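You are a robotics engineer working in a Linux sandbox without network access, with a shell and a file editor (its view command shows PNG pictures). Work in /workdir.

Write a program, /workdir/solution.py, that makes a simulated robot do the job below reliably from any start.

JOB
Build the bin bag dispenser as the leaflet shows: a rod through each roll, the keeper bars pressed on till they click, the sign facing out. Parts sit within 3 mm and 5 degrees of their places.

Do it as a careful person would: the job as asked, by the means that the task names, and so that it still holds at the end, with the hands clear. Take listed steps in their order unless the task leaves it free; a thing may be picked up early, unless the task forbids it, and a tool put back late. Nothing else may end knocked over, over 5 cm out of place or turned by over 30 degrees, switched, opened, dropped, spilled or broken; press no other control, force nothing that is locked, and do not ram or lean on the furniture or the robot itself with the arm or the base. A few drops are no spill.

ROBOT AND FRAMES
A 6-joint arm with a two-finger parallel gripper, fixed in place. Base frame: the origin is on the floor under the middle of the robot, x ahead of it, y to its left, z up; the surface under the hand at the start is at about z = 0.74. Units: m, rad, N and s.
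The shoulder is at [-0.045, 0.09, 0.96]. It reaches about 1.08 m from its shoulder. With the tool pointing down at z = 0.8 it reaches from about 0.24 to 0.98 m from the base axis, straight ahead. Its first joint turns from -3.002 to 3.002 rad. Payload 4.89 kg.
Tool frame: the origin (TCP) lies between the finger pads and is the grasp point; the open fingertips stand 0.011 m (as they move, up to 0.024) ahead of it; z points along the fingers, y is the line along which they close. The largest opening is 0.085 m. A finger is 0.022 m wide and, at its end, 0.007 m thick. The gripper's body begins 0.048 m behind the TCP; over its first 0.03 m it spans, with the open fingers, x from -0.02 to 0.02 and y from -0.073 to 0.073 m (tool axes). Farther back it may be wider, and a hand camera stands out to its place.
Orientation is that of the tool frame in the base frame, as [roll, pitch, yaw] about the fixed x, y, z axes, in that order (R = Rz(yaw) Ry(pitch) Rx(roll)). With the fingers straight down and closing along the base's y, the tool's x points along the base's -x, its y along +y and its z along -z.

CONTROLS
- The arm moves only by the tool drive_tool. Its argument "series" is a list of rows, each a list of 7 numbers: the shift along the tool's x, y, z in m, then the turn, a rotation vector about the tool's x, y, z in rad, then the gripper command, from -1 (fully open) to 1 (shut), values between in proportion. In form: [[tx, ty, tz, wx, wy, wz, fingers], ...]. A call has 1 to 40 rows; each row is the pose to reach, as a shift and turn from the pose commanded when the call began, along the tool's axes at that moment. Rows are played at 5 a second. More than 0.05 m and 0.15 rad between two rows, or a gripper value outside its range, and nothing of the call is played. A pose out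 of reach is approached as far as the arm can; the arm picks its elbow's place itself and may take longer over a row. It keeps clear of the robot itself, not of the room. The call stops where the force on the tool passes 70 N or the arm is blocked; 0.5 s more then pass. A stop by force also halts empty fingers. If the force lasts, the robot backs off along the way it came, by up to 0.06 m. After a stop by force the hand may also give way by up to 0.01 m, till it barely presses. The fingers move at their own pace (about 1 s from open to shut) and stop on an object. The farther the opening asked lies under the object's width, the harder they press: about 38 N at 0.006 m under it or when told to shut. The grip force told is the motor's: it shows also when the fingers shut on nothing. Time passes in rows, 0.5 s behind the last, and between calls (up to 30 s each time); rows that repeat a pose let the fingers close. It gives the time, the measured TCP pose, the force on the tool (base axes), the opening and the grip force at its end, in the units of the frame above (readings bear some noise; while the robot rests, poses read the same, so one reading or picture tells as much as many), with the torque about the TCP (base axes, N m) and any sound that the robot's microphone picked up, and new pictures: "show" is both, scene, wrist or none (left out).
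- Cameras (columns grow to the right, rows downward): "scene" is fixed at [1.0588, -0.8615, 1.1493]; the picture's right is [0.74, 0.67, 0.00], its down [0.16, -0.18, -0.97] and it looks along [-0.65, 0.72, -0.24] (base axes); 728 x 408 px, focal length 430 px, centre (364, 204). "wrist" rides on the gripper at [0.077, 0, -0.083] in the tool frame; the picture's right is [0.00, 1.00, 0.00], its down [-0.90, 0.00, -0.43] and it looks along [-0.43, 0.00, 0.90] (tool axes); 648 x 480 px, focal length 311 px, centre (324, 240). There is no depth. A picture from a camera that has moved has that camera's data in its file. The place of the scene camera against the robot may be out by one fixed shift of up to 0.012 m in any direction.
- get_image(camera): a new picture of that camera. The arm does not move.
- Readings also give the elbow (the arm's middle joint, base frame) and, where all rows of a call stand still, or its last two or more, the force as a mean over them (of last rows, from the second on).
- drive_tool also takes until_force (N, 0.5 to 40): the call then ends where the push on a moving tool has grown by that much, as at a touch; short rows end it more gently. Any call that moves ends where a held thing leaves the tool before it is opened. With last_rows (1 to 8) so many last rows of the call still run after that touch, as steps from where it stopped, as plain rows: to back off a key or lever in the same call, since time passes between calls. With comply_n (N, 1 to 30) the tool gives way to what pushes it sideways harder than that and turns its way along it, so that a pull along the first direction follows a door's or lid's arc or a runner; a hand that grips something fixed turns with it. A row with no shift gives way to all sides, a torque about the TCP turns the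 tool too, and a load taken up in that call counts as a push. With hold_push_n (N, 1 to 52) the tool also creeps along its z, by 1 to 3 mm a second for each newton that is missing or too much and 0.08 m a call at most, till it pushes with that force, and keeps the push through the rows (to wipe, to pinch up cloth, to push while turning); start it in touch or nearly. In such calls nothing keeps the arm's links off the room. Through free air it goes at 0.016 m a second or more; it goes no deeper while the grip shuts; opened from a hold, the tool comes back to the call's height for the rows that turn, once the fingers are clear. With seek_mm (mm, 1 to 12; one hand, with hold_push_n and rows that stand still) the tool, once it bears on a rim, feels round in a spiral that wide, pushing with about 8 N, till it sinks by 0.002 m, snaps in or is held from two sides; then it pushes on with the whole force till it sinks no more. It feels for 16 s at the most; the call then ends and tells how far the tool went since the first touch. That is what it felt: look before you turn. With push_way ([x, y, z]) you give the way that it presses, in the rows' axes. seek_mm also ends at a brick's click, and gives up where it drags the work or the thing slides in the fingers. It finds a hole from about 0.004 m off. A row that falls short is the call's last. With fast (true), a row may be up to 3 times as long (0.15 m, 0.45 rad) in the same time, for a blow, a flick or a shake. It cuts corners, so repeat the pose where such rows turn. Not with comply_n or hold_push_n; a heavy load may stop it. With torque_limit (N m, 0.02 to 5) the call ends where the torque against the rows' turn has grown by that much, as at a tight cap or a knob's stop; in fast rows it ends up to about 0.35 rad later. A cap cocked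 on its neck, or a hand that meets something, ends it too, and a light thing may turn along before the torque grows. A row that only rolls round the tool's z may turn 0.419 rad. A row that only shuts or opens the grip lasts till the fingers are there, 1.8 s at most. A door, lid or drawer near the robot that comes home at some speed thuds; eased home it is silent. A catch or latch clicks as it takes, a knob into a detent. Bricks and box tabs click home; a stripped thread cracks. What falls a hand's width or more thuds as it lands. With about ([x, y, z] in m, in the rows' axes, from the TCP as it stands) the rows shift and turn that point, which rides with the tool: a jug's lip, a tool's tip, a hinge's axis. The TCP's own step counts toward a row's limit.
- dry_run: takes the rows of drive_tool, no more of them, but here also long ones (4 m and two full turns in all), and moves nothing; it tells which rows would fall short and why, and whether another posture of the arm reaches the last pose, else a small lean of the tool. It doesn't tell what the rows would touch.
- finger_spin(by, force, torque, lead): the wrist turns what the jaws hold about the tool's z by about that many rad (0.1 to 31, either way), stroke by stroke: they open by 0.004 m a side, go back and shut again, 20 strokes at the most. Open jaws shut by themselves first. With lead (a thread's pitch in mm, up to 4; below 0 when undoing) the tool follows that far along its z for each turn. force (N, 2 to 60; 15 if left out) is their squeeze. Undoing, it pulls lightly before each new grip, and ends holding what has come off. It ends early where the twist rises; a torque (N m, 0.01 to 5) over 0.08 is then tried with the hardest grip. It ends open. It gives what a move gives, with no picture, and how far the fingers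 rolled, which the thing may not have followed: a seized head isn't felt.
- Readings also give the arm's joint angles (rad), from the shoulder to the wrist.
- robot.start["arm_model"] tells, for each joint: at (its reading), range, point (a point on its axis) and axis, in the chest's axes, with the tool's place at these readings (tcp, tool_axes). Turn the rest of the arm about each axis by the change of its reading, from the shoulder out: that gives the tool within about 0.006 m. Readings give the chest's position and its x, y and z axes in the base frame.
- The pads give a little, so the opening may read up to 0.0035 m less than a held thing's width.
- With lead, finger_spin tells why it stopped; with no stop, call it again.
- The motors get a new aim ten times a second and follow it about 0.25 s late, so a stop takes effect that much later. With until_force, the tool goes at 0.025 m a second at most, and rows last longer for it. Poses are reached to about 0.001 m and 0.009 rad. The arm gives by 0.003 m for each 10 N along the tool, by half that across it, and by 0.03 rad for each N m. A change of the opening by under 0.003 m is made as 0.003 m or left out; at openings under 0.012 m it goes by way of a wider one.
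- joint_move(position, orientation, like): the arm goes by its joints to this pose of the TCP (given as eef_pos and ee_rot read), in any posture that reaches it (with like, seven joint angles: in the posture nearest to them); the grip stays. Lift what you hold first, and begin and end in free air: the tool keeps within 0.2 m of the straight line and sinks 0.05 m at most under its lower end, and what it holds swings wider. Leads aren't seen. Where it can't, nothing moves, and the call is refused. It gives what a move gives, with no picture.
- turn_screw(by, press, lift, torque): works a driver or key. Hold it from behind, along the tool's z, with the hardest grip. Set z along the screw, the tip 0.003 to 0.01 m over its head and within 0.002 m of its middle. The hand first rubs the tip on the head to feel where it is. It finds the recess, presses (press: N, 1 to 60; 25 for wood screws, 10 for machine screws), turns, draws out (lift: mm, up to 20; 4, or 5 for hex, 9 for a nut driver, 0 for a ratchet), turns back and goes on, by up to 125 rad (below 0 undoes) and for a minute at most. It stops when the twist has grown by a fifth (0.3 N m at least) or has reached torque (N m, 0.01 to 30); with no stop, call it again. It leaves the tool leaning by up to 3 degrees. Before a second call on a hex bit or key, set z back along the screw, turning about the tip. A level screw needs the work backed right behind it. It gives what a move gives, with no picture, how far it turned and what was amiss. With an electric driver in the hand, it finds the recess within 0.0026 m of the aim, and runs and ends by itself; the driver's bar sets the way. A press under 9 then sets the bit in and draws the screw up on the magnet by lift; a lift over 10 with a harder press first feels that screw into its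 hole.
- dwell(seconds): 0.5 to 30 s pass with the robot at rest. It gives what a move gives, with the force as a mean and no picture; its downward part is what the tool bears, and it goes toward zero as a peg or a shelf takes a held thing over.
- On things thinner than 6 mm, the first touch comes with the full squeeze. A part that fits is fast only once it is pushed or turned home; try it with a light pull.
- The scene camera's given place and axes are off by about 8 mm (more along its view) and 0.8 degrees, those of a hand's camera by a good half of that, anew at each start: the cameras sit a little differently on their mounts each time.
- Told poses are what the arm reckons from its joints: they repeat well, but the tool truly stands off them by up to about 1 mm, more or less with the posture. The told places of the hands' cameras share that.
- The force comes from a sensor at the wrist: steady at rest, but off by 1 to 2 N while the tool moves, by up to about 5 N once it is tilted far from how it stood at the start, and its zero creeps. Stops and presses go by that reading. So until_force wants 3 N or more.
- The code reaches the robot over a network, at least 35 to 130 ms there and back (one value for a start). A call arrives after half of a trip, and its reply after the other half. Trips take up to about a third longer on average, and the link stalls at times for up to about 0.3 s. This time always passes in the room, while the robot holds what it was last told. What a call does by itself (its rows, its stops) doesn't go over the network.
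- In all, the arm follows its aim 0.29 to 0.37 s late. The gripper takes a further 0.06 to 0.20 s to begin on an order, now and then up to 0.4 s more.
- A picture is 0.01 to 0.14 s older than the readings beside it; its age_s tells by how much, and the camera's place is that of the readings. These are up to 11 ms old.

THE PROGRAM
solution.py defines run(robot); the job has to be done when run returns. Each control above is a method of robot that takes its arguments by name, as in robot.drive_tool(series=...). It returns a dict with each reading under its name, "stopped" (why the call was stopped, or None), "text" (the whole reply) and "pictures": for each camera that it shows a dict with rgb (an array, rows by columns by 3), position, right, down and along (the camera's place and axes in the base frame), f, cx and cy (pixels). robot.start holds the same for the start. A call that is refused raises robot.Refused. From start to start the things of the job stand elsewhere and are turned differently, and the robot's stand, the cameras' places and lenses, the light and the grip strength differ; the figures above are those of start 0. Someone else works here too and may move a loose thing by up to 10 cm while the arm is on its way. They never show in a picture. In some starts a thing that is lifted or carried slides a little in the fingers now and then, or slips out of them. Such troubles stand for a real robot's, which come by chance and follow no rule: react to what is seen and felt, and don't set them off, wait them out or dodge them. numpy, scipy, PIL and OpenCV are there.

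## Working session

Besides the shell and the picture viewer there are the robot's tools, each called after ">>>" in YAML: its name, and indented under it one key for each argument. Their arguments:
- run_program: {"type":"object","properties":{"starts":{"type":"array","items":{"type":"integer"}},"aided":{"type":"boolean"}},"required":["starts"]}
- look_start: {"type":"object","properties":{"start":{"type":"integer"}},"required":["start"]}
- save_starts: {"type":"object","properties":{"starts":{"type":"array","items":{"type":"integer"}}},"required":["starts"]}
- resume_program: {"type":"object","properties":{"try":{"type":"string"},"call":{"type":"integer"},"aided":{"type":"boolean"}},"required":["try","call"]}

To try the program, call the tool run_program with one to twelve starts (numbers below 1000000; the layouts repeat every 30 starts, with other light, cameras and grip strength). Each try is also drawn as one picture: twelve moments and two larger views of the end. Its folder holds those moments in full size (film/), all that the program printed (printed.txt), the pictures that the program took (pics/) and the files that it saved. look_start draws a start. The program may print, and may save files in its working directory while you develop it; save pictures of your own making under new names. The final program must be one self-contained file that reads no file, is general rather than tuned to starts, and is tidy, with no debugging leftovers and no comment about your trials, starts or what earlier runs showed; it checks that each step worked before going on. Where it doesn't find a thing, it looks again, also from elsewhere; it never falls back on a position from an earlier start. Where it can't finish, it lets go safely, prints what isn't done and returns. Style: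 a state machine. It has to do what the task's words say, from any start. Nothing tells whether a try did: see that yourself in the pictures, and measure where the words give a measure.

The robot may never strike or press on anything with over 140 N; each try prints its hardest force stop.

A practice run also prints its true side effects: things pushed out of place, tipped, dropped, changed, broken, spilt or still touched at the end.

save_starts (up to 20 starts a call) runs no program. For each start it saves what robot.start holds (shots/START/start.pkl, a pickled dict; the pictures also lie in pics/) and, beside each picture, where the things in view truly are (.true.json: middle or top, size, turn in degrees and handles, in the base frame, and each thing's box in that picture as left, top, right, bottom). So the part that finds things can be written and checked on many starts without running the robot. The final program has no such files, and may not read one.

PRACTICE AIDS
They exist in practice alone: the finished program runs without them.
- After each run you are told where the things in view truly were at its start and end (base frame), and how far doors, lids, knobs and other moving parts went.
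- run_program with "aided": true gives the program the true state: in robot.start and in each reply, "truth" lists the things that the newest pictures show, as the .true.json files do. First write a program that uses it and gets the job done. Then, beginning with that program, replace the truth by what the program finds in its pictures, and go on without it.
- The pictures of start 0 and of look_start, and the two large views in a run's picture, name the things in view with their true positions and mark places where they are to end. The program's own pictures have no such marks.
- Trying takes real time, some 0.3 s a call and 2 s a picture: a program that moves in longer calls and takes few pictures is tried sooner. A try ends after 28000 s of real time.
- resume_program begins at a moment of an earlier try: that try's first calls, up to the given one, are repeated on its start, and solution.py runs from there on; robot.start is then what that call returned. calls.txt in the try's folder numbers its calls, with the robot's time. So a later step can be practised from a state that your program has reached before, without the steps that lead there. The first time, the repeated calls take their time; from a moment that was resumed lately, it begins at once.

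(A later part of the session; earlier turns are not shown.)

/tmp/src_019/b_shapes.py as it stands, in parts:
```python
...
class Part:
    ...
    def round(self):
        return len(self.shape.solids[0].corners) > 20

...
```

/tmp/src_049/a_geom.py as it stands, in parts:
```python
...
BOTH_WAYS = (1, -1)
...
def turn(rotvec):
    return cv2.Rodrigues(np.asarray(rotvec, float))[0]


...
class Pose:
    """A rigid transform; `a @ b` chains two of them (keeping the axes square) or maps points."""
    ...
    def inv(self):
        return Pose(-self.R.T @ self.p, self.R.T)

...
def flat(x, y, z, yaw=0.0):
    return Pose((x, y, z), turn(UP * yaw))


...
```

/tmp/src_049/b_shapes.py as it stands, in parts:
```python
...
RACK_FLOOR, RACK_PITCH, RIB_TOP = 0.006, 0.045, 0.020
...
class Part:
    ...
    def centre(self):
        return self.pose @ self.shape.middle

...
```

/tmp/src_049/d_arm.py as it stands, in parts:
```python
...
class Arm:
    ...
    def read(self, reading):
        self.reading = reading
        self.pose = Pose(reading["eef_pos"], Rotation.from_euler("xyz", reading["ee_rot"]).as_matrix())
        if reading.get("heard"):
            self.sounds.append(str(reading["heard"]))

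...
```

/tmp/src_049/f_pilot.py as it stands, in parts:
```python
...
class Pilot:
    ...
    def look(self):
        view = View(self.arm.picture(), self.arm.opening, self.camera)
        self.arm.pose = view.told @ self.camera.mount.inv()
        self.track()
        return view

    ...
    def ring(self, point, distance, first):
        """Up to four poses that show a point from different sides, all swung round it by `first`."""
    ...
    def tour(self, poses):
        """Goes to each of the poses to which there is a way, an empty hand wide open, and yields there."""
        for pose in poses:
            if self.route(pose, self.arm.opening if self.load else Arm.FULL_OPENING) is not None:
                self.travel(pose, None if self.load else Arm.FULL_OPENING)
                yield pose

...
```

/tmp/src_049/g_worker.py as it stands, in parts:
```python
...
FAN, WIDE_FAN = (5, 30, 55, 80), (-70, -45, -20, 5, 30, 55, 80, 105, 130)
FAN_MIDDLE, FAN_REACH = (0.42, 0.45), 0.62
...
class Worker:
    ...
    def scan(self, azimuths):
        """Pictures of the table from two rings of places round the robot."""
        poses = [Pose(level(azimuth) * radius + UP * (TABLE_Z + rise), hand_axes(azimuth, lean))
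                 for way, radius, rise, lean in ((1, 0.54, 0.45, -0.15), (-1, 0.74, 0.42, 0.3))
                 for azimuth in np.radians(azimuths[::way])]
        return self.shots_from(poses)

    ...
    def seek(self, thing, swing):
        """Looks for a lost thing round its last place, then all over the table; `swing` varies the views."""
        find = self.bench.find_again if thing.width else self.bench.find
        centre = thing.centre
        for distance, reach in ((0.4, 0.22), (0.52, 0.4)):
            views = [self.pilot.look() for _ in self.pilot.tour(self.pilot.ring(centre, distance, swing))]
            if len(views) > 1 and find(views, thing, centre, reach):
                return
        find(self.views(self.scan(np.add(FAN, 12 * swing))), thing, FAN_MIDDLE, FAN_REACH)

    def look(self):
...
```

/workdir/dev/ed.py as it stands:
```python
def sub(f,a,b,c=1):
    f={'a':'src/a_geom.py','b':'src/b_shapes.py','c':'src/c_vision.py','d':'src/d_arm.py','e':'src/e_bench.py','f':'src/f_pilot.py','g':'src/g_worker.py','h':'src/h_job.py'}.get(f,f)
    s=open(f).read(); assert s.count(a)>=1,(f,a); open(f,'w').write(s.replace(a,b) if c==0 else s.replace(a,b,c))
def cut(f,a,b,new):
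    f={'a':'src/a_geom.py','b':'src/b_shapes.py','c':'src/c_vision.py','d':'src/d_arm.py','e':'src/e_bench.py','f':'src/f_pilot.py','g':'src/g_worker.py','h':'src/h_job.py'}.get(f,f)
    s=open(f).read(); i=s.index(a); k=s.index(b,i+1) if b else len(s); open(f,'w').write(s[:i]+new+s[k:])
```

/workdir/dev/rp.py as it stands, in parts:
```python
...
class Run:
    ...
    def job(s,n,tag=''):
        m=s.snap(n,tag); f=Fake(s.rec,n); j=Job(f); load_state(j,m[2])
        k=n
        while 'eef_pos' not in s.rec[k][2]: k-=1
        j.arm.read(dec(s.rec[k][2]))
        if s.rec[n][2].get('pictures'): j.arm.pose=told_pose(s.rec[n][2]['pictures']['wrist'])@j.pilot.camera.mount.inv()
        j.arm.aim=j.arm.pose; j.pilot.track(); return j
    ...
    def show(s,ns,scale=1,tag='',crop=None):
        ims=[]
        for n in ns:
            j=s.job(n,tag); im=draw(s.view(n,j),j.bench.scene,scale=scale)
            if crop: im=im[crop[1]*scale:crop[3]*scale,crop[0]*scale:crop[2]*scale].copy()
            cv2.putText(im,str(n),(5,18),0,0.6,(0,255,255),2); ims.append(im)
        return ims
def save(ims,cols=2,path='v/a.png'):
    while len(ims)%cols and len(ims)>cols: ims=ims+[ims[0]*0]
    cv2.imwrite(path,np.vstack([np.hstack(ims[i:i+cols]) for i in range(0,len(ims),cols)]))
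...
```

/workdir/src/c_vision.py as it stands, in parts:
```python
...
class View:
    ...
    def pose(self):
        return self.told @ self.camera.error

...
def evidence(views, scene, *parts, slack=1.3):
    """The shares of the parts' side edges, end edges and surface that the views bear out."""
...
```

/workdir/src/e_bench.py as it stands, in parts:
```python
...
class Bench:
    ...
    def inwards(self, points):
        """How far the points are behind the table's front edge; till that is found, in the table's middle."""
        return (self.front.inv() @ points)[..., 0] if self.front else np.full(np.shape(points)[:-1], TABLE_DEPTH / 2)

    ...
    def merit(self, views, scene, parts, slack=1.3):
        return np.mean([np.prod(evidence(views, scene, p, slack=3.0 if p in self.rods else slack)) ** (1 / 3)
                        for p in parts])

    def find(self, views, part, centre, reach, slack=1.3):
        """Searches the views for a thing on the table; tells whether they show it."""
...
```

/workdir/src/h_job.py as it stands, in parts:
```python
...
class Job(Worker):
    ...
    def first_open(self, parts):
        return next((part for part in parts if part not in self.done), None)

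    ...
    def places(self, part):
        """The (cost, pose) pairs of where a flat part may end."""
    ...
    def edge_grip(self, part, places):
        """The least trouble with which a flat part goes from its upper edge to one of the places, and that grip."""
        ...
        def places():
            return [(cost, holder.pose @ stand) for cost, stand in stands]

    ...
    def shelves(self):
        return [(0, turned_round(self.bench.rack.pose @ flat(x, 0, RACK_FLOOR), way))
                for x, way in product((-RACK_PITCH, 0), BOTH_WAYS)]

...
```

```bash
cd /workdir; cat > /tmp/e.py <<'EOF'
exec(open('dev/ed.py').read())
sub('e','''        return np.mean([np.prod(evidence(views, scene, p, slack=3.0 if p in self.rods else slack)) ** (1 / 3)
                        for p in parts])''','''        rough = *self.rods, self.leaflet
        return np.mean([np.prod(evidence(views, scene, p, slack=3.0 if p in rough else slack)) ** (1 / 3)
                        for p in parts])''')
EOF
python /tmp/e.py; sed -n 400,560p src/h_job.py
```

```text
            pose = straddle(frame @ Pose((0, 0, height / 2 - bite + 0.0115 * math.sin(abs(lean)))),
                            -np.sign(lean) * way * aside, 0, width, way, lean)
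            cost = 2 * abs(lean - 0.55) + 20 * aside + 3 * (1 - frame.R[2, 2])
            cost += 1500 * max(0, 0.006 - bite) - 100 * bite
            grips.append((cost, Grip(pose, width + 0.013)))
        return grips

    def stands(self, part):
        """Where a flat part can stand on its end and then be taken by its upper edge.

        Returns the holder, how far the part enters it, and (cost, pose on the holder) pairs.
        """
        bench, before, stands = self.bench, part.local, []
        if part is bench.sign:
            holder, slots, floor, top, onward = bench.rack, (-RACK_PITCH, 0), RACK_FLOOR, RIB_TOP, self.shelves()
        else:
            holder, slots, floor, top, onward = bench.base, self.free_channels(), FLOOR, CHANNEL_TOP, self.places(part)
        for x, yaw, way in product(slots, (0, math.pi), BOTH_WAYS):
            stand = flat(x, 0, floor + part.shape.hi[1], yaw) @ Pose(R=turn((way * math.pi / 2, 0, 0)))
            stand, troubles = stand @ Pose(-part.shape.middle), []
            part.pose = holder.pose @ stand
            for _ in range(1 + (part is bench.sign)):
                troubles.append(min(self.edge_grip(part, onward)[0], 30))
                part.pose = part.flipped(0, math.pi, 0)
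            stands.append((sum(troubles), stand))
        part.local = before
        return holder, top - floor, stands

    def upend(self):
        """Stands a flat part on its end, where the fingers can change their grip for one on its upper edge."""
        bench = self.bench
        part = self.first_open(bench.flats)
        holder, entry, stands = self.stands(part)

        def places():
            return [(cost, holder.pose @ stand) for cost, stand in stands]

        def onward(in_hand):
            return self.choose_place(in_hand, places(), part.width_along(in_hand.R[1]) + 0.01, [part])[0]

        if not self.pilot.load:
            self.take(part, self.choose_grip(part, self.end_grips(part), onward))
        self.insert(holder, places, entry, 10 if part in bench.plates else 5)
        part.put_on(bench.astray)
        return self.next_state()

    def shelves(self):
        return [(0, turned_round(self.bench.rack.pose @ flat(x, 0, RACK_FLOOR), way))
                for x, way in product((-RACK_PITCH, 0), BOTH_WAYS)]

    def shelve(self):
        """Turns the sign from its end onto its lower edge, as its slot has no room for a hand that leans."""
        bench, sign = self.bench, self.bench.sign
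        _, grip = self.edge_grip(sign, self.shelves())
        if grip is None:
            return State.UPEND
        self.take(sign, grip)
        self.insert(bench.rack, self.shelves, RIB_TOP - RACK_FLOOR, 5)
        sign.put_on(bench.astray)
        return self.next_state()

    # ------------------------------------------------------------ rolls and rods

    def roll_grips(self, roll, opening, depth):
        """Slanting grips near the top of a standing roll, or grips from above on a lying one.

        A fallen roll may be hemmed in, so it may also be taken near an end or with the fingertips alone.
        """
        if not roll.on_end:
            choices = (0, 0.2, -0.2, 0.4, -0.4), (0, 0.35, -0.35), (0,), (depth,)
            if roll.carrier is self.bench.astray:
                choices = ((0, 0.4, -0.4, 0.8, -0.8), (0, 0.35, -0.35, 0.7, -0.7, 1.0, -1.0),
                           (0, 0.035, -0.035, 0.068, -0.068), (depth, 0.004, -0.002))
            return [(3 * abs(lean) + 3 * abs(tilt) + 30 * abs(along) + 300 * (depth - reach),
                     Grip(straddle(upright(roll.pose), along, reach, roll.width, way, lean, tilt), opening))
                    for way, lean, tilt, along, reach in product(BOTH_WAYS, *choices)]
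        frame = Pose(roll.centre, STANDING.R)
        return [(3 * abs(lean - 0.72) + 0.3 * (way < 0) + 40 * (0.032 - below),
                 Grip(straddle(frame, below - ROLL_HALF, 0.014, roll.width, way, way * lean, tilt), opening))
                for way, lean, below, tilt in product(BOTH_WAYS, (0.6, 0.72, 0.85, 1.0), (0.032, 0.022),
                                                      np.radians(np.arange(0, 360, 10)))]

    @staticmethod
    def towards_hand(in_hand):
        """A round part's pose in the hand, turned about its own axis so that its z axis is on the hand's side."""
        return upright(in_hand, -UP)

    def fetch_roll(self, roll, places, openings, depth):
        """Takes a roll with a grip that suits the places; `openings` are those for taking it and for letting go."""
        @lru_cache(None)
        def onward(key):
            in_hand = Pose(key[:3], np.reshape(key[3:], (3, 3)))
            return self.choose_place(in_hand, places(), openings[1], self.bench.group(roll))[0]

        def key_of(in_hand):
            pose = self.towards_hand(in_hand)
            return tuple(np.r_[pose.p, pose.R.ravel()].round(3) + 0.0)

        self.take(roll, self.choose_grip(roll, self.roll_grips(roll, openings[0], depth), lambda p: onward(key_of(p))))

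    def lay_roll(self):
        bench, arm, roll = self.bench, self.arm, self.first_open(self.bench.rolls)

        def cradled(shift):
            return bench.rack.pose @ flat(-RACK_PITCH / 2, shift, CRADLE_Z)

        def places():
            return [(2 * abs(tilt) + costs[shift], turned_round(tilted(cradled(shift), tilt), way))
                    for way, tilt, shift in product(BOTH_WAYS, (0, 0.25, -0.25, 0.5, -0.5), costs)]

        costs = {shift: 30 * abs(shift) + min(self.choose_hold(roll, cradled(shift))[0], 20)
                 for shift in (0, 0.02, -0.02, 0.035, -0.035)}
        if not self.pilot.load:
            self.locate(roll, distance=0.4)
            self.fetch_roll(roll, places, (0.07, 0.062), 0.012)
        roll.local = self.towards_hand(roll.local)
        goal = self.bring(bench.rack, places, 0.062, (0.14,))
        self.pilot.travel(self.above(goal, 0.035))
        arm.feel(raised(goal, -0.008), 4.5)
        self.pilot.track()
        lying = bench.rack.pose.inv() @ roll.pose
        self.let_go(bench.rack, 0.062, turned_round(cradled(lying.p[1]), lying.R[1, 1]))
        self.locate(roll)
        return self.next_state()

    @staticmethod
    def stroke_length(in_hand):
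        """How far a rod that is held so goes into a roll before the fingers come near that."""
        return ROD_HALF + in_hand.p[0] / in_hand.R[0, 1] - 0.019

    def choose_stroke(self, lying, in_hand, ignore):
        """The side and tilt from which the held rod goes best into a roll that is lying at this pose.

        Returns the trouble and a frame in the roll's mouth whose y axis points into the bore.
        """
        def trouble(mouth):
            poses = [mouth @ Pose((0, depth - ROD_HALF, 0)) @ in_hand.inv()
                     for depth in np.linspace(-0.02, self.stroke_length(in_hand), 4)]
            return self.pilot.trouble(poses + [raised(poses[0], 0.04), raised(poses[-1], 0.03)], 0.02, ignore)

        mouths = []
        for way in BOTH_WAYS:
            mouth = turned_round(upright(lying), way) @ Pose((0, -ROLL_HALF, 0))
            might_tip = abs((self.bench.rack.pose.inv() @ mouth.p)[1]) > 0.108
            risk = 5 * might_tip + self.bench.over_edge(mouth @ (0, -ROD_HALF, 0))
            mouths += [(risk + 1.5 * abs(tilt), tilted(mouth, tilt)) for tilt in np.radians(np.arange(-70, 71, 10))]
        return cheapest(mouths, trouble)

    def choose_hold(self, roll, lying):
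        """The trouble of threading such a roll, and how far behind the rod's middle and at what lean to hold it then.

        The hand leans so that its camera sees the bore.
        """
        def trouble(hold):
            in_hand = straddle(Pose(), -hold[0], 0.008, 2 * ROD_R, 1, hold[1]).inv()
            return self.choose_stroke(lying, in_hand, self.bench.group(roll))[0]

        return cheapest([(60 * (0.036 - behind) + 5 * (0.52 - lean), (behind, lean))
                         for behind, lean in product((0.036, 0.021), (0.52, 0.44))], trouble)

    def fetch_rod(self, roll):
```

```bash
cd /workdir; for s in 213 231 227 239; do echo "--- $s"; n=$(grep -n "DROP sign" runs/049_start$s/log.txt | cut -d: -f1); tail -n +$n runs/049_start$s/log.txt | grep -v "^    \.[0-9]* t=" | grep -v "plate rack True\|one#\|seen#.* base True" | cut -c1-130 | head -$([ $s = 213 -o $s = 231 ] && echo 38 || echo 14); done
```

```text
--- 213
    .601 DROP sign row 10/16 [0.4453, 0.4771, 0.9102] o=0.0
!! the part has slipped out of the fingers
== SEEK 604 t 1384.2 cpu 249
  fallen#612 sign False heap [0.445 0.477 0.77 ] [ 0.01 -0.01  1.  ] err [-4.4, -36.4, -35.2] tilt 66
  fallen#620 sign False heap [0.445 0.477 0.77 ] [ 0.01 -0.01  1.  ] err [-4.4, -36.4, -35.2] tilt 66
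  fallen#636 sign True heap [ 0.951 -0.02   0.78 ] [-0.99  0.08  0.1 ] err [81.5, 732.8, -15.1] tilt 66
== SIGN 636 t 1465.9 cpu 284
  grip sign [-0.014 -0.049  0.018] [ 0.37 -0.51 -0.77] cpu 285
  seen#642 sign True 61/30/99 err [34.0, 736.3, 10.1] tilt 66
!! the sign is not under the hand
== SIGN 642 t 1488.5 cpu 286
  grip sign [-0.014 -0.049  0.018] [ 0.31 -0.49 -0.82] cpu 287
!! the fingers met something on the way down to the sign
== SIGN 648 t 1498.6 cpu 287
  grip sign [-0.014 -0.043  0.018] [ 0.11 -0.31 -0.94] cpu 288
  seen#654 sign True 58/42/99 err [25.9, 736.4, 11.0] tilt 66
!! the fingers met something on the way down to the sign
== SIGN 660 t 1515.4 cpu 288
  grip sign [-0.014 -0.049  0.018] [ 0.3  -0.49 -0.82] cpu 289
  seen#666 sign True 60/52/99 err [23.8, 736.4, 7.3] tilt 66
!! the fingers met something on the way down to the sign
== SIGN 672 t 1543.3 cpu 290
  grip sign [-0.014 -0.049  0.018] [ 0.29 -0.5  -0.82] cpu 291
  seen#678 sign True 60/32/100 err [27.2, 736.4, 5.9] tilt 66
!! the fingers met something on the way down to the sign
== SIGN 684 t 1564.4 cpu 291
  grip sign [-0.014 -0.043  0.018] [ 0.08 -0.32 -0.94] cpu 292
  seen#690 sign True 60/49/99 err [27.5, 736.1, 6.8] tilt 66
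!! the fingers met something on the way down to the sign
== SIGN 696 t 1581.5 cpu 293
  grip sign [-0.014 -0.049  0.018] [ 0.29 -0.5  -0.82] cpu 294
  seen#702 sign True 60/32/99 err [29.3, 736.9, 6.6] tilt 66
!! the fingers met something on the way down to the sign
== SIGN 708 t 1609.3 cpu 294
  grip sign [-0.014 -0.049  0.018] [ 0.29 -0.5  -0.82] cpu 296
  seen#714 sign True 60/35/100 err [25.5, 736.7, 7.6] tilt 66
!! the fingers met something on the way down to the sign
== SIGN 720 t 1630.8 cpu 296
--- 231
    .676 DROP sign row 3/19 [0.6661, 0.3414, 0.9097] o=0.0
!! the part has slipped out of the fingers
== SEEK 679 t 1462.2 cpu 248
  fallen#687 sign True heap [0.658 0.35  0.762] [-1.   -0.   -0.05] err [0.0, -0.0, -0.7] tilt 90
== SIGN 687 t 1481.6 cpu 254
  grip sign [-0.022  0.067  0.018] [ 0.29  0.49 -0.82] cpu 255
  load#695 sign 63/38/75 [-42.7, 2.0, 56.3] pitch -34.2 slope 0.0 err [0.4, 1.5, 1.8] tilt 90
  load#697 sign 95/52/97 [-42.8, 0.4, 56.1] pitch -34.3 slope 89.5 err [0.3, 0.6, 1.5] tilt 90
  load#701 sign 95/47/98 [-42.9, 0.4, 56.0] pitch -34.4 slope 89.6 err [0.7, 0.4, 0.7] tilt 90
  load#703 sign 97/66/92 [-43.0, 0.4, 55.9] pitch -34.6 slope 89.5 err [0.7, -0.2, 0.9] tilt 90
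  load#706 sign 97/57/92 [-43.0, 0.4, 55.9] pitch -34.6 slope 89.7 err [1.0, 0.2, 1.7] tilt 90
== SIGN 709 t 1528.2 cpu 256
  seen#713 sign True 85/100/87 err [0.7, -1.2, 0.7] tilt 90
  blue -0.71
  blue 0.71
  grip sign [ 0.014 -0.049  0.018] [-0.56  0.33 -0.75] cpu 259
  load#721 sign 100/100/99 [-32.6, -0.0, 39.2] pitch 34.4 slope -75.4 err [0.1, 1.1, 0.5] tilt 90
  load#723 sign 100/93/99 [-32.7, -0.0, 39.2] pitch 34.4 slope -89.7 err [-0.0, 1.5, -0.0] tilt 90
  load#727 sign 100/90/99 [-32.7, -0.0, 39.1] pitch 34.4 slope -89.7 err [-0.3, 1.5, 0.3] tilt 90
  load#729 sign 100/96/95 [-32.7, -0.0, 39.1] pitch 34.3 slope -89.7 err [-0.1, 1.6, 0.3] tilt 90
  load#732 sign 100/94/93 [-32.7, -0.0, 39.2] pitch 34.4 slope -89.6 err [-0.4, 1.1, 0.4] tilt 90
== SIGN 735 t 1569.8 cpu 260
  seen#739 sign True 99/100/84 err [-1.0, -0.1, -0.0] tilt 90
  blue 0.68
  grip sign [-0.014 -0.049  0.018] [ 0.58 -0.31 -0.75] cpu 263
  load#747 sign 88/42/91 [-32.8, -0.0, 39.2] pitch 34.4 slope -75.7 err [1.0, -0.1, -0.7] tilt 90
  load#749 sign 91/47/98 [-32.8, -0.0, 39.2] pitch 34.5 slope -89.9 err [0.9, 0.1, -1.2] tilt 90
  load#753 sign 91/57/97 [-32.9, -0.0, 39.1] pitch 34.5 slope -89.9 err [0.7, 0.1, -1.9] tilt 90
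  load#755 sign 97/47/92 [-32.9, -0.0, 39.0] pitch 34.6 slope -89.9 err [0.5, 0.0, -1.7] tilt 90
  load#758 sign 93/57/89 [-32.9, -0.0, 39.0] pitch 34.7 slope -89.8 err [0.4, -0.6, -1.3] tilt 90
== SIGN 761 t 1614.5 cpu 265
  seen#765 sign True 91/100/92 err [0.2, 0.8, -0.4] tilt 90
  blue 0.70
  grip sign [-0.014 -0.049  0.018] [ 0.67 -0.43 -0.6 ] cpu 268
  load#773 sign 97/36/76 [-32.4, 0.0, 39.0] pitch 34.5 slope -87.7 err [1.6, 0.5, -2.1] tilt 90
  load#775 sign 88/0/99 [-32.4, 0.0, 39.0] pitch 34.5 slope -89.7 err [1.6, 0.8, -1.5] tilt 90
  load#779 sign 91/15/99 [-32.5, 0.0, 39.0] pitch 34.5 slope -89.7 err [1.8, 0.4, -1.0] tilt 90
  load#781 sign 97/0/77 [-32.5, 0.0, 39.0] pitch 34.5 slope -89.9 err [1.2, 0.4, -1.5] tilt 90
--- 227
    .633 DROP sign row 4/19 [0.6469, 0.3659, 0.9102] o=0.0
!! the part has slipped out of the fingers
== SEEK 636 t 1487.0 cpu 252
  fallen#644 sign True heap [0.643 0.358 0.757] [-0.86  0.    0.51] err [-0.7, -0.0, -0.9] tilt 60
== SIGN 644 t 1506.5 cpu 261
!! there is no room to take the sign
== SEEK 653 t 1558.5 cpu 296
  fallen#661 sign True heap [0.618 0.342 0.757] [-0.86  0.    0.51] err [-0.7, -0.6, -0.5] tilt 60
== SIGN 661 t 1577.9 cpu 304
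  grip sign [-0.022 -0.061  0.018] [ 0.5  -0.27 -0.82] cpu 304
  load#669 sign 100/96/93 [-51.6, -0.0, 40.0] pitch 17.3 slope 0.1 err [-0.0, -0.3, -0.2] tilt 60
  load#671 sign 100/93/96 [-51.6, -0.0, 40.2] pitch 17.4 slope -89.6 err [1.1, 0.3, 0.6] tilt 90
  load#673 sign 90/78/94 [-51.5, -0.0, 40.3] pitch 17.4 slope -89.9 err [0.7, 0.4, 1.2] tilt 90
  load#676 sign 92/100/92 [-51.5, -0.0, 40.3] pitch 17.4 slope -89.9 err [1.5, 0.5, 1.0] tilt 90
--- 239
    .498 DROP sign row 9/17 [0.5564, 0.3336, 0.9102] o=0.0
!! the part has slipped out of the fingers
== SEEK 501 t 1101.7 cpu 195
  fallen#509 sign True heap [0.585 0.24  0.756] [-0.98  0.15 -0.1 ] err [-1.6, -0.6, -0.8] tilt 92
== SIGN 509 t 1119.2 cpu 200
  grip sign [-0.022 -0.049  0.018] [ 0.55  0.41 -0.73] cpu 201
  load#517 sign 81/59/85 [-27.0, -0.0, 47.0] pitch 34.4 slope 8.4 err [-1.7, -0.4, 0.2] tilt 92
  load#519 sign 75/50/96 [-26.8, -0.1, 47.3] pitch 34.5 slope -89.9 err [-1.7, -0.9, -0.4] tilt 90
  load#523 sign 75/45/95 [-26.8, -0.1, 47.3] pitch 34.7 slope -89.8 err [-2.1, -0.1, -0.1] tilt 90
  load#525 sign 93/36/96 [-26.7, -0.1, 47.5] pitch 34.7 slope -89.9 err [-1.6, -0.2, 0.3] tilt 90
  load#528 sign 93/40/96 [-26.6, -0.1, 47.7] pitch 34.8 slope -89.9 err [-1.4, -0.5, 0.1] tilt 90
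  load#531 sign 93/40/97 [-26.5, -0.1, 47.8] pitch 34.8 slope -90.0 err [-1.4, -0.3, 0.1] tilt 90
  load#534 sign 93/40/91 [-26.5, -0.1, 47.8] pitch 34.9 slope -89.9 err [-1.3, -0.3, 0.1] tilt 90
  load#537 sign 93/45/97 [-26.4, -0.1, 47.9] pitch 34.9 slope -89.5 err [-1.5, -0.1, 0.3] tilt 89
```

```bash
cd /workdir; python - <<'EOF'
import sys
sys.argv=sys.argv[:1]
exec(open('dev/rp.py').read())
a=Run('49_213'); b=Run('49_231')
ims=a.show([606,610,642])+b.show([713,739,765])
save([cv2.resize(i,(486,360)) for i in ims],3)
EOF
n=$(grep -n "DROP sign" runs/049_start231/log.txt | cut -d: -f1); tail -n +$n runs/049_start231/log.txt | grep  "^!!\|^==\|grip\|fallen\|VERD" | cut -c1-110 | sed -n 10,40p;  n=$(grep -n "DROP sign" runs/049_start216/log.txt | cut -d: -f1); tail -n +$n runs/049_start216/log.txt | grep  "^!!\|^==\|grip\|fallen\|VERD" | cut -c1-110 | head -24
```

```text
== SIGN 761 t 1614.5 cpu 265
  grip sign [-0.014 -0.049  0.018] [ 0.67 -0.43 -0.6 ] cpu 268
== SIGN 787 t 1661.4 cpu 269
  grip sign [ 0.014 -0.049  0.018] [-0.57  0.33 -0.75] cpu 272
== SIGN 813 t 1702.8 cpu 273
  grip sign [-0.014 -0.049  0.018] [ 0.57 -0.32 -0.76] cpu 276
== SIGN 839 t 1748.0 cpu 277
  grip sign [-0.014 -0.049  0.018] [ 0.57 -0.32 -0.76] cpu 280
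!! the sign sits askew in the fingers
== SIGN 862 t 1790.2 cpu 281
!! the sign sits askew in the fingers
== SEEK 877 t 1815.5 cpu 283
  fallen#885 sign True heap [0.609 0.381 0.818] [-0.25 -0.97  0.  ] err [0.5, 0.9, 0.6] tilt 90
== SIGN 885 t 1837.2 cpu 294
  grip sign [-0.014 -0.049  0.018] [ 0.56 -0.34 -0.76] cpu 297
== SIGN 911 t 1892.4 cpu 298
  grip sign [ 0.014 -0.049  0.018] [-0.57  0.33 -0.75] cpu 301
== SIGN 937 t 1933.7 cpu 302
VERDICT 11 side 0.3, side 0.9, rod 1.3(-0.9), black 1.3(-0.9), rod 0.2(0.1), green 1.7(-0.8), rod 0.8(-0.1), b
!! the part has slipped out of the fingers
== SEEK 524 t 1237.7 cpu 283
  fallen#532 sign True base [0.343 0.254 0.765] [-0.04 -0.03  1.  ] err [-107.4, 170.7, -11.7] tilt 0
== SIGN 532 t 1258.3 cpu 291
!! the sign is not where it was
== SEEK 540 t 1291.2 cpu 296
  fallen#548 sign False base [0.344 0.255 0.765] [0.04 0.01 1.  ] err [105.1, -170.4, -15.6] tilt 0
  fallen#556 sign True heap [0.516 0.507 0.833] [-0.48  0.86  0.16] err [60.4, 143.2, -251.1] tilt 0
== SIGN 556 t 1340.7 cpu 317
!! the fingers did not shut on the sign
== SEEK 564 t 1365.9 cpu 317
  fallen#572 sign True heap [0.502 0.505 0.825] [-0.51  0.86  0.06] err [97.6, 127.9, -245.0] tilt 0
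== SIGN 572 t 1385.4 cpu 328
!! the fingers did not shut on the sign
== SEEK 581 t 1416.8 cpu 329
  fallen#589 sign True heap [0.51  0.502 0.831] [ 0.49 -0.86 -0.1 ] err [-172.6, -137.2, -189.6] tilt 0
== SIGN 589 t 1440.0 cpu 340
!! the sign is not under the hand
== SIGN 596 t 1469.7 cpu 342
!! no longer in its place: base, plate rack, rod rest
== SEEK 600 t 1479.5 cpu 342
== SEEK 608 t 1498.3 cpu 356
== SEEK 616 t 1530.9 cpu 357
== SIGN 624 t 1552.8 cpu 358
```

View /workdir/v/a.png

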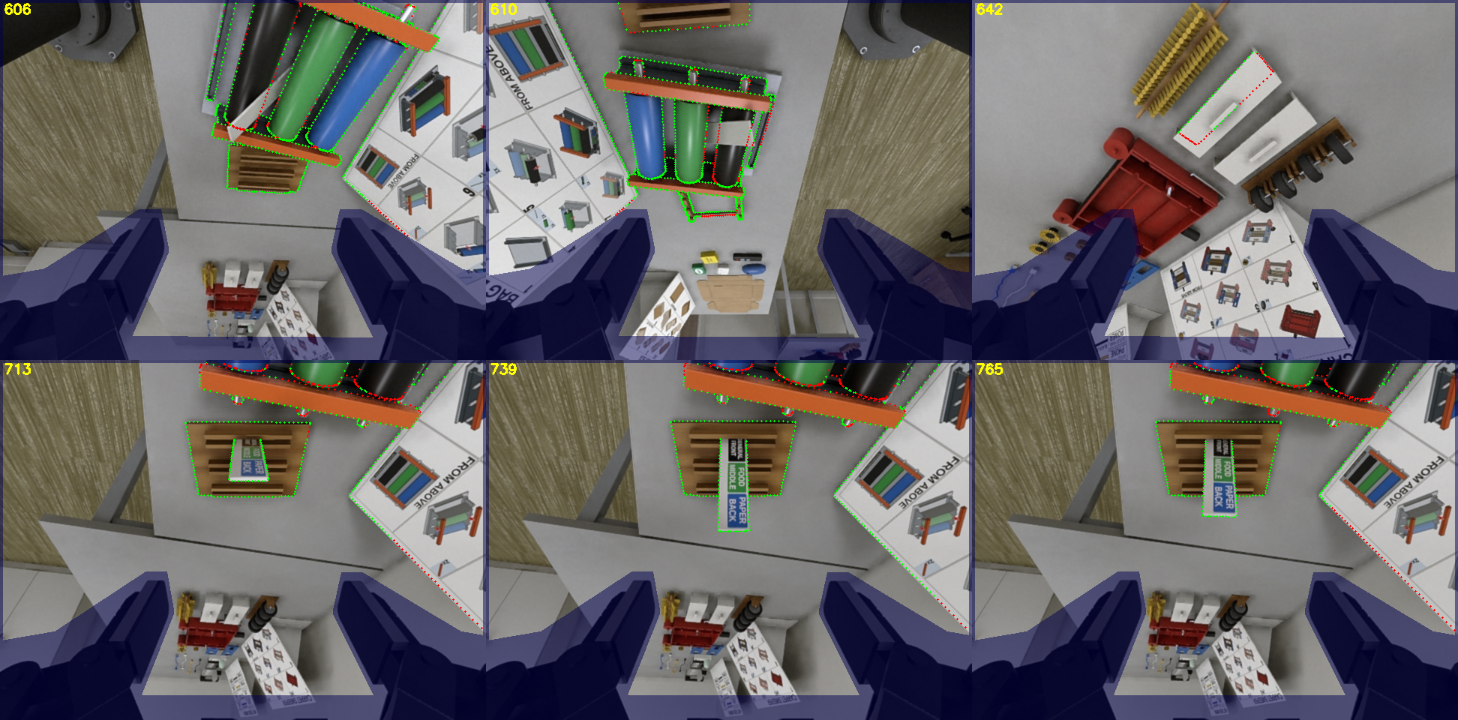

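```bash
cd /workdir; cat src/f_pilot.py | sed -n 1,110p; python - <<'EOF'
import sys
sys.argv=sys.argv[:1]
exec(open('dev/rp.py').read())
r=Run('49_231'); j=r.job(739); b=j.bench; s=b.sign
print(s.tumbled,s.upended,s.pose.R.round(2),s.centre.round(3),'rack',b.rack.centre.round(3),math.degrees(b.rack.pose.yaw), b.inwards(s.centre))
print(j.edge_grip(s,j.shelves()))
before=s.local
for x,yaw,way in product((-RACK_PITCH,0,RACK_PITCH),(0,math.pi),BOTH_WAYS):
    stand = flat(x, 0, RACK_FLOOR + s.shape.hi[1], yaw) @ Pose(R=turn((way * math.pi / 2, 0, 0)))@ Pose(-s.shape.middle)
    s.pose=b.rack.pose@stand
    print(x,round(yaw),way,s.pose.R[:,2].round(2),j.edge_grip(s,j.shelves())[0], j.edge_grip(s,j.places(s))[0])
EOF
```

```text
# ---------------------------------------------------------------- getting about

def straddle(frame, along, depth, width, way, lean=0.0, tilt=0.0):
    """A tool pose across a long part, the fingertips `depth` past a point of the frame's y axis.

    The hand faces along `way` times that axis, leans along it and tilts about it.
    """
    R = frame.R @ turn((0, tilt, 0)) @ hand_axes(way * math.pi / 2, lean)
    return Pose(frame @ (0, along, 0) + R[:, 2] * (depth - tips_ahead(width)), R)


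def raised(pose, height):
    """The pose drawn back upwards, in the plane between the fingers."""
    closing = pose.R[:, 1]
    return pose.moved(height * unit(UP - closing * closing[2]))


def cheapest(options, trouble):
    """Of (cost, choice) pairs, the least sum of cost and trouble, with its choice."""
    best = math.inf, None
    for cost, choice in sorted(options, key=itemgetter(0)):
        if cost >= best[0]:
            break
        best = min(best, (cost + trouble(choice), choice), key=itemgetter(0))
    return best


class Pilot:
    """Chooses and drives ways for the hand that keep it, and what it holds, clear of the known things."""

    CRUISE = 0.173       # on long ways the empty hand stays this far over the table, above the standing rolls
    CARRY = 0.085        # and a load, which should not have far to fall, this far

    def __init__(self, robot, bench):
        self.arm, self.bench, self.kinematics = Arm(robot), bench, Kinematics(robot.start)
        self.camera = Camera(self.arm.picture(), self.arm.pose)
        self.mishaps = []
        self.track()

    def track(self, pose=None):
        """Puts the model of the hand where the hand is, or at a pose that is being weighed."""
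        self.bench.hand.pose = pose or self.arm.pose

    def look(self):
        view = View(self.arm.picture(), self.arm.opening, self.camera)
        self.arm.pose = view.told @ self.camera.mount.inv()
        self.track()
        return view

    def room(self, pose, opening, limit, ignore=(), floor=0.0):
        """The clearance of the arm, the hand and its load at this pose, as far as it is under `limit`."""
        hand, radius = self.bench.hand, self.kinematics.LINK_RADIUS
        hand.shape = hand_shape(round(opening * 1000))
        self.track(pose)
        scene = [p for p in self.bench.scene if p not in ignore]
        moving, links = [hand] + [p for p in scene if p.goes_with(hand)], self.kinematics.links(pose)
        corners = np.vstack([p.pose @ p.shape.corners for p in moving])
        lowest = min(links[:, 2].min() - radius, corners[:, 2].min())
        farthest = max(self.bench.inwards(links).max() + radius, self.bench.inwards(corners).max())
        room = min(limit, lowest - self.bench.table.pose.p[2] - floor, TABLE_DEPTH - farthest)
        for thing in scene:
            if room > -0.002 and thing not in moving:
                give = ROLL_SAG if thing.round and thing.carrier is self.bench.base else 0.0     # a hung roll swings
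                room = min(room, thing.shape.gap(thing.pose.inv() @ links, room + radius) - radius,
                           *(p.gap(thing, room) + give for p in moving))
        self.track()
        return room

    def trouble(self, poses, opening, ignore=()):
        """How awkward these poses are: 0 where they are roomy and easy to reach, infinite where they cannot be."""
        spare = min(self.kinematics.spare(pose) for pose in poses)
        room = 0.008
        for pose in poses:
            if spare < 0 or (room := self.room(pose, opening, room, ignore)) < -0.001:
                return math.inf
        return 2 * max(0.0, 1 - spare / 0.025) + 5 * (1 - room / 0.008) ** 2 + 4 * self.warnings(poses)

    def warnings(self, poses):
        """How often the hand has met something unforeseen on its way to poses like these."""
        return sum(any(np.less(distances(pose, mishap), (0.04, 0.2)).all() for pose in poses)
                   for mishap in self.mishaps)

    def route(self, goal, opening):
        """Poses along the first clear way to the goal: the direct one if it is near, else up, across and down."""
        here, kin = self.arm.aim, self.kinematics
        spare = min(0.0, kin.spare(here), kin.spare(goal)) - 0.004
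        rises = [None] * int(distances(here, goal)[0] < 0.2) + [0.115, 0.14, 0.17] * bool(self.load)
        rises += [0.2, 0.24, 0.27, 0.3, 0.35, 0.42]
        for margin, shortcut, rise in product((0.01, 0.002), (0.0, 0.05, -0.08, -0.16), rises):
            tight = [min(margin, self.room(pose, opening, 0.02) - 0.002) for pose in (here, goal)]
            if rise is None:
                legs = [(kin.sweep(here, goal), min(tight), 0.0)]
            else:
                tops = [max(p.p[2], TABLE_Z + rise) for p in (here, goal)]
                up, down = ([kin.drawn_in(p.at_height(z)) for z in (min(p.p[2] + 0.05, top), top)]
                            for p, top in zip((here, goal), tops))
                legs = [(straight(here, up[0]), tight[0], 0.0), (straight(*up), tight[0], 0.0),
                        (kin.sweep(up[1], down[1], shortcut), 2 * margin, self.CARRY if self.load else self.CRUISE),
                        (straight(down[1], down[0]), tight[1], 0.0), (straight(down[0], goal), tight[1], 0.0)]
            if all(kin.spare(pose) > spare and self.room(pose, opening, need, floor=floor) >= need - 1e-9
                   for way, need, floor in legs for pose in steps(way, 0.02)):
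                return [pose for way, _, _ in legs if sum(distances(way(0), way(1))) > 1e-4 for pose in steps(way)]
        return None

    def travel(self, goal, opening=None):
        """Goes to a pose in free air, changing the opening of an empty hand on the way."""
        if opening is not None:
            self.arm.asked = opening
False True [[ 0.85 -0.21  0.48]
 [-0.47  0.13  0.87]
 [-0.25 -0.97  0.01]] [0.606 0.38  0.819] rack [0.631 0.365 0.75 ] -31.452216927906843 0.15161150443791072
(inf, None)
-0.045 0 1 [-0.52 -0.85  0.  ] 2.91238898038469 5.548066183289823
-0.045 0 -1 [0.52 0.85 0.  ] inf inf
-0.045 3 1 [0.52 0.85 0.  ] inf inf
-0.045 3 -1 [-0.52 -0.85  0.  ] 2.91238898038469 5.73126411965067
0 0 1 [-0.52 -0.85  0.  ] 2.91238898038469 5.967170137955592
0 0 -1 [0.52 0.85 0.  ] inf inf
0 3 1 [0.52 0.85 0.  ] inf inf
0 3 -1 [-0.52 -0.85  0.  ] 2.91238898038469 6.277060476414807
0.045 0 1 [-0.52 -0.85  0.  ] 2.91238898038469 5.967170137955517
0.045 0 -1 [0.52 0.85 0.  ] inf inf
0.045 3 1 [0.52 0.85 0.  ] inf inf
0.045 3 -1 [-0.52 -0.85  0.  ] 2.91238898038469 6.277060476414807
```

```bash
cd /workdir; cat > /tmp/e.py <<'EOF'
exec(open('dev/ed.py').read())
sub('h',"for _ in range(1 + (part is bench.sign)):","for _ in range(1 + (part is bench.sign and part.tumbled)):       # till it is read, either edge may be up")
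sub('g','''        centre = thing.centre
        for distance, reach in ((0.4, 0.22), (0.52, 0.4)):
            views = [self.pilot.look() for _ in self.pilot.tour(self.pilot.ring(centre, distance, swing))]
            if len(views) > 1 and find(views, thing, centre, reach):
                return
        find(self.views(self.scan(np.add(FAN, 12 * swing))), thing, FAN_MIDDLE, FAN_REACH)
''','''        centre, nearby = thing.centre, thing.tumbled and not thing.round      # a flat part stays where it fell
        for distance, reach in ((0.4, 0.22), (0.52, 0.28 if nearby else 0.4)):
            views = [self.pilot.look() for _ in self.pilot.tour(self.pilot.ring(centre, distance, swing))]
            if len(views) > 1 and find(views, thing, centre, reach):
                return
        area = (centre, 0.28) if nearby else (FAN_MIDDLE, FAN_REACH)
        find(self.views(self.scan(np.add(FAN, 12 * swing))), thing, *area)
''')
EOF
python /tmp/e.py; dev/lg 49_224 25 260 | grep -v "one#" | cut -c1-120 | head -60; echo; dev/lg 49_231 440 480 | grep -v "one#" | cut -c1-120
```

```text
  seen#26 plate rack True 75/75/86 err [0.3, 0.8, 0.5] tilt 0
  seen#26 side plate True 70/50/98 err [0.5, -0.1, 0.5] tilt 0
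    .30 t=81.8 8r 7 [0.604, 0.2687, 0.8148] F[-0.2, -0.4, 0.3] o=0.0221
    .35 DROP plate row 3/4 [0.6033, 0.2685, 0.8749] o=0.0
!! the part has slipped out of the fingers
== SEEK 38 t 92.0 cpu 38
  seen#46 plate rack True 98/85/77 err [0.7, -0.2, 0.5] tilt 0
  fallen#46 side plate True heap [0.643 0.273 0.781] [-0.72  0.    0.69] err [0.1, 0.3, 0.5] tilt 46
== PLATE 46 t 111.3 cpu 43
  seen#50 side plate True 78/58/99 err [-0.2, 0.6, 0.5] tilt 46
!! there is no room to take the side plate
    .53 t=159.3 19r 5 [0.6382, 0.2791, 0.8102] F[-0.8, -0.2, 0.8] o=0.0 TOUCH 17
== SEEK 59 t 170.8 cpu 72
  seen#67 plate rack False 11/14/40 err [-12.8, 16.9, 0.5] tilt 0
  seen#67 plate rack True 91/77/64 err [0.4, -0.1, 0.5] tilt 0
  fallen#67 side plate True heap [0.635 0.265 0.781] [-0.43 -0.09  0.9 ] err [-10.2, 3.8, -4.6] tilt 46
== PLATE 67 t 190.2 cpu 78
  seen#71 side plate True 23/33/97 err [-5.1, 3.0, -5.0] tilt 46
!! there is no room to take the side plate
  seen#77 side plate True 63/67/99 err [0.0, 0.5, -0.8] tilt 46
!! the side plate is not under the hand
== PLATE 77 t 217.6 cpu 83
  seen#81 side plate True 82/67/98 err [0.5, 0.4, 0.4] tilt 46
!! there is no room to take the side plate
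    .84 t=256.8 18r 5 [0.6365, 0.2606, 0.8099] F[-0.7, -0.1, -0.2] o=0.0 TOUCH 17
== SEEK 90 t 268.3 cpu 113
  seen#98 plate rack False 12/13/49 err [-9.4, 16.8, 0.5] tilt 0
  seen#98 plate rack True 88/83/77 err [1.2, 0.1, 0.5] tilt 0
  fallen#98 side plate True heap [0.642 0.237 0.781] [ 0.71 -0.   -0.7 ] err [-0.3, 0.6, -0.8] tilt 46
== PLATE 98 t 287.9 cpu 119
  seen#102 side plate True 74/44/96 err [-0.5, 0.3, -0.7] tilt 46
!! there is no room to take the side plate
  seen#108 side plate True 74/44/96 err [-0.6, 0.3, -0.3] tilt 46
    .111 t=345.0 19r 5 [0.6366, 0.2421, 0.8106] F[-1.2, 0.2, 1.2] o=0.0 TOUCH 17
== SEEK 117 t 355.5 cpu 155
  seen#125 plate rack True 81/83/78 err [1.3, 0.0, 0.5] tilt 0
  fallen#125 side plate True heap [0.642 0.236 0.781] [-0.72 -0.    0.7 ] err [0.2, -0.3, 0.6] tilt 46
== PLATE 125 t 375.1 cpu 161
  seen#129 side plate True 76/68/98 err [0.1, -0.2, 0.4] tilt 46
!! there is no room to take the side plate
    .132 t=424.1 19r 5 [0.6359, 0.2412, 0.81] F[-0.4, -0.5, -0.1] o=0.0 TOUCH 17
== SEEK 138 t 434.6 cpu 192
  seen#146 plate rack True 80/84/78 err [0.6, 0.7, 0.5] tilt 0
  fallen#146 side plate True heap [0.643 0.236 0.781] [-0.72  0.    0.69] err [0.3, -0.3, 0.7] tilt 46
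== PLATE 146 t 453.9 cpu 197
  seen#150 side plate True 77/67/98 err [0.2, -0.1, 0.5] tilt 46
!! there is no room to take the side plate
    .153 t=503.1 19r 5 [0.6379, 0.2421, 0.8106] F[-1.3, 0.1, 1.0] o=0.0 TOUCH 17
== SEEK 159 t 516.2 cpu 239
  seen#167 plate rack False 13/3/38 err [-16.1, -15.8, 0.5] tilt 0
  seen#167 plate rack False 15/4/39 err [-14.0, -19.0, 0.5] tilt 0
  fallen#167 side plate True heap [0.672 0.24  0.78 ] [ 0.74 -0.   -0.67] err [-1.3, 0.5, -0.5] tilt 46
== PLATE 167 t 535.9 cpu 246
  seen#171 side plate True 48/41/96 err [-0.9, 0.4, -0.6] tilt 46
  grip side plate [ 0.     0.043 -0.022] [-0.69  0.32 -0.64] cpu 247
  gone ['keeper bar']
!! no longer in its place: keeper bar
== SEEK 175 t 559.1 cpu 247
  find#183 keeper bar True 90/93/77 [0.725 0.148 0.749]
  fallen#183 keeper bar True table [0.725 0.148 0.749] [0. 0. 1.] err [-0.2, -0.2, 0.7] tilt 0

== SEEK 440 t 942.1 cpu 185
  find#448 keeper bar False  [0.    0.    0.748]
  seen#448 plate rack True 74/92/90 err [1.3, -0.0, -0.4] tilt 0
  fallen#448 keeper bar True heap [0.632 0.401 0.754] [ 0.02  0.   -1.  ] err [-1.0, 0.2, -0.3] tilt 0
== KEEPER 448 t 961.3 cpu 191
  seen#450 base True 63/76/86 err [-0.1, 0.1, -0.4] tilt 0
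  seen#454 keeper bar True 100/100/52 err [0.1, -0.0, 1.2] tilt 0
  seen#458 keeper bar True 100/100/93 err [-1.3, -0.5, 0.8] tilt 0
  groove 0.00
  groove 0.00
  groove 0.44
  groove 0.22
  groove 0.00
  groove 0.00
  groove 0.22
  groove 0.44
!! there is no room to take the keeper bar
    .461 t=1002.8 18r 5 [0.6385, 0.3959, 0.7862] F[-1.4, 0.6, 1.1] o=0.0 TOUCH 17
== SEEK 467 t 1014.3 cpu 199
  find#475 keeper bar False  [0.    0.    0.748]
  fallen#475 keeper bar True heap [0.604 0.357 0.754] [ 1.   -0.    0.06] err [0.0, -0.0, -0.7] tilt 0
== KEEPER 475 t 1034.5 cpu 204
  seen#477 base True 60/84/85 err [-0.1, 0.2, -0.4] tilt 0
  seen#481 keeper bar True 84/94/51 err [-0.4, 0.4, -0.4] tilt 0
```

```bash
cd /workdir; python - <<'EOF'
import sys
sys.argv=sys.argv[:1]
exec(open('dev/rp.py').read())
r=Run('49_224'); j=r.job(50); b=j.bench; p=j.first_open(b.plates)
for q in b.flats: 
    L=b.rack.pose.inv()@q.pose; print(q.name,q.carrier.name,(b.rack.pose.inv()@q.centre).round(3),L.R.round(2).tolist())
print('rack rel base',(b.base.pose.inv()@b.rack.centre).round(3), b.inwards(p.centre))
print(j.edge_grip(p,j.places(p)))
ims=r.show([42,44,48,50])
save([cv2.resize(i,(648,480)) for i in ims],2)
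EOF
grep -n "def rack_shape" -A12 src/b_shapes.py; grep -n "class Part" -A90 src/b_shapes.py
```

```text
side plate heap [-0.024 -0.004  0.041] [[0.7, -0.0, 0.72], [-0.0, 1.0, 0.0], [-0.72, -0.0, 0.7]]
side plate plate rack [0.    0.    0.039] [[1.0, 0.0, 0.0], [-0.0, 1.0, -0.0], [-0.0, 0.0, 1.0]]
sign plate rack [ 0.045 -0.     0.024] [[1.0, -0.0, -0.0], [0.0, 1.0, -0.0], [0.0, 0.0, 1.0]]
rack rel base [-0.038  0.201  0.01 ] 0.25027564931434687
(inf, None)
158:def rack_shape():
159-    solids = [box(span(0.063), span(0.085), (0, RACK_FLOOR), WOOD)]
160-    for x, slot in ((-RACK_PITCH, 0.0034), (0.0, 0.0034), (RACK_PITCH, 0.0024)):
161-        solids += [box((x + s * slot, x + s * (slot + 0.006)), span(0.06), (RACK_FLOOR, RIB_TOP), WOOD)
162-                   for s in (-1, 1)]
163-    return Shape(solids)
164-
165-
166-def rest_shape():
167-    solids = [box((0.05 * s, 0.06 * s), span(0.06), (0, 0.006), WOOD) for s in (-1, 1)]
168-    for y in span(0.066):
169-        solids.append(box(span(0.06), span(0.006, y), (0, REST_ROD_Z - ROD_R), WOOD))
170-        solids += [box((a * s, b * s), span(0.006, y), (REST_ROD_Z - ROD_R, 0.022), WOOD)
226:class Part:
227-    """A thing whose pose is kept relative to the thing that carries it.
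228-
229-    `width` is what the fingers span when they take it the usual way. When it is lost, its `berths` (where it last
230-    stood and where it was to go, each a carrier and a pose on it) and its `home` are the first places to look in.
231-    """
232-
233-    def __init__(self, name, shape, carrier=None, local=Pose(), width=0.0):
234-        self.name, self.shape, self.width = name, shape, width
235-        self.carrier, self.local = carrier, local
236-        self.round = shape is not None and len(shape.solids[0].corners) > 20
237-        self.lost, self.tumbled = False, False
238-        self.home, self.berths = (carrier, local), []
239-
240-    @property
241-    def pose(self):
242-        return self.local if self.carrier is None else self.carrier.pose @ self.local
243-
244-    @pose.setter
245-    def pose(self, pose):
246-        self.local = pose if self.carrier is None else self.carrier.pose.inv() @ pose
247-
248-    @property
249-    def centre(self):
250-        return self.pose @ self.shape.middle
251-
252-    @property
253-    def known(self):
254-        return not self.lost and (self.carrier is None or self.carrier.known)
255-
256-    @property
257-    def threaded(self):
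258-        return self.round and self.carrier.round
259-
260-    @property
261-    def on_end(self):
262-        return abs(self.pose.R[2, 1]) > 0.7
263-
264-    @property
265-    def upended(self):
266-        return self.on_end and not self.round
267-
268-    @property
269-    def foot(self):
270-        """The part's axes in the middle of its lower end."""
271-        return self.pose @ Pose(self.shape.middle - EYE[1] * math.copysign(self.shape.half[1], self.pose.R[2, 1]))
272-
273-    @property
274-    def plumb(self):
275-        """The pose of a flat part on end once its faces have been tipped upright about its foot."""
276-        foot = self.foot
277-        return foot @ flat(0, 0, 0, -math.atan(foot.R[2, 0] / foot.R[2, 1])) @ foot.inv() @ self.pose
278-
279-    def lying(self, height):
280-        """The pose in which it lies on a level surface at this height, straight under its middle."""
281-        ahead = flat(*self.centre[:2], 0, heading_of(self.pose.R[:, 1]) - math.pi / 2)
282-        faces = [tilted(ahead, quarter * math.pi / 2) @ Pose(-self.shape.middle) for quarter in range(4)]
283-        return resting(self.shape, max(faces, key=lambda pose: np.sum(pose.R * self.pose.R)), height)
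284-
285-    def flipped(self, *rotvec):
286-        """The pose after a turn about its own middle and axes."""
287-        return self.pose @ Pose(self.shape.middle, turn(rotvec)) @ Pose(-self.shape.middle)
288-
289-    def width_along(self, way):
290-        """What the fingers span along this one of its own directions; lengthwise, that is a side plate's tooth."""
291-        return self.width if self.round else (self.width, TOOTH, 2 * self.shape.half[2])[np.abs(way).argmax()]
292-
293-    def put_on(self, carrier, pose=None):
294-        self.carrier, self.pose = carrier, pose or self.pose
295-
296-    def goes_with(self, other):
297-        return self is other or (self.carrier is not None and self.carrier.goes_with(other))
298-
299-    def gap(self, other, limit):
300-        """How near two parts come, as far as that is under `limit`."""
301-        there, own, others = other.pose.inv() @ self.pose, self.shape, other.shape
302-        if np.linalg.norm(there @ own.middle - others.middle) > own.radius + others.radius + limit:
303-            return limit
304-        return min(others.gap(there @ own.probes, limit), own.gap(there.inv() @ others.probes, limit))
305-
306-
307-def resting(shape, pose, height):
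308-    """The pose shifted up or down till the shape's lowest corner is at this height."""
309-    return pose.moved(UP * (height - (pose @ shape.corners)[:, 2].min()))
310-
311-
312-def cast(parts, origin, rays):
313-    """Distance to, paint of and normal of what each ray meets first."""
314-    depth, paint, facing = np.full(len(rays), np.inf), np.full(len(rays), NOTHING), np.zeros((len(rays), 3))
315-    origin = np.broadcast_to(origin, rays.shape)
316-    for part in parts:
```

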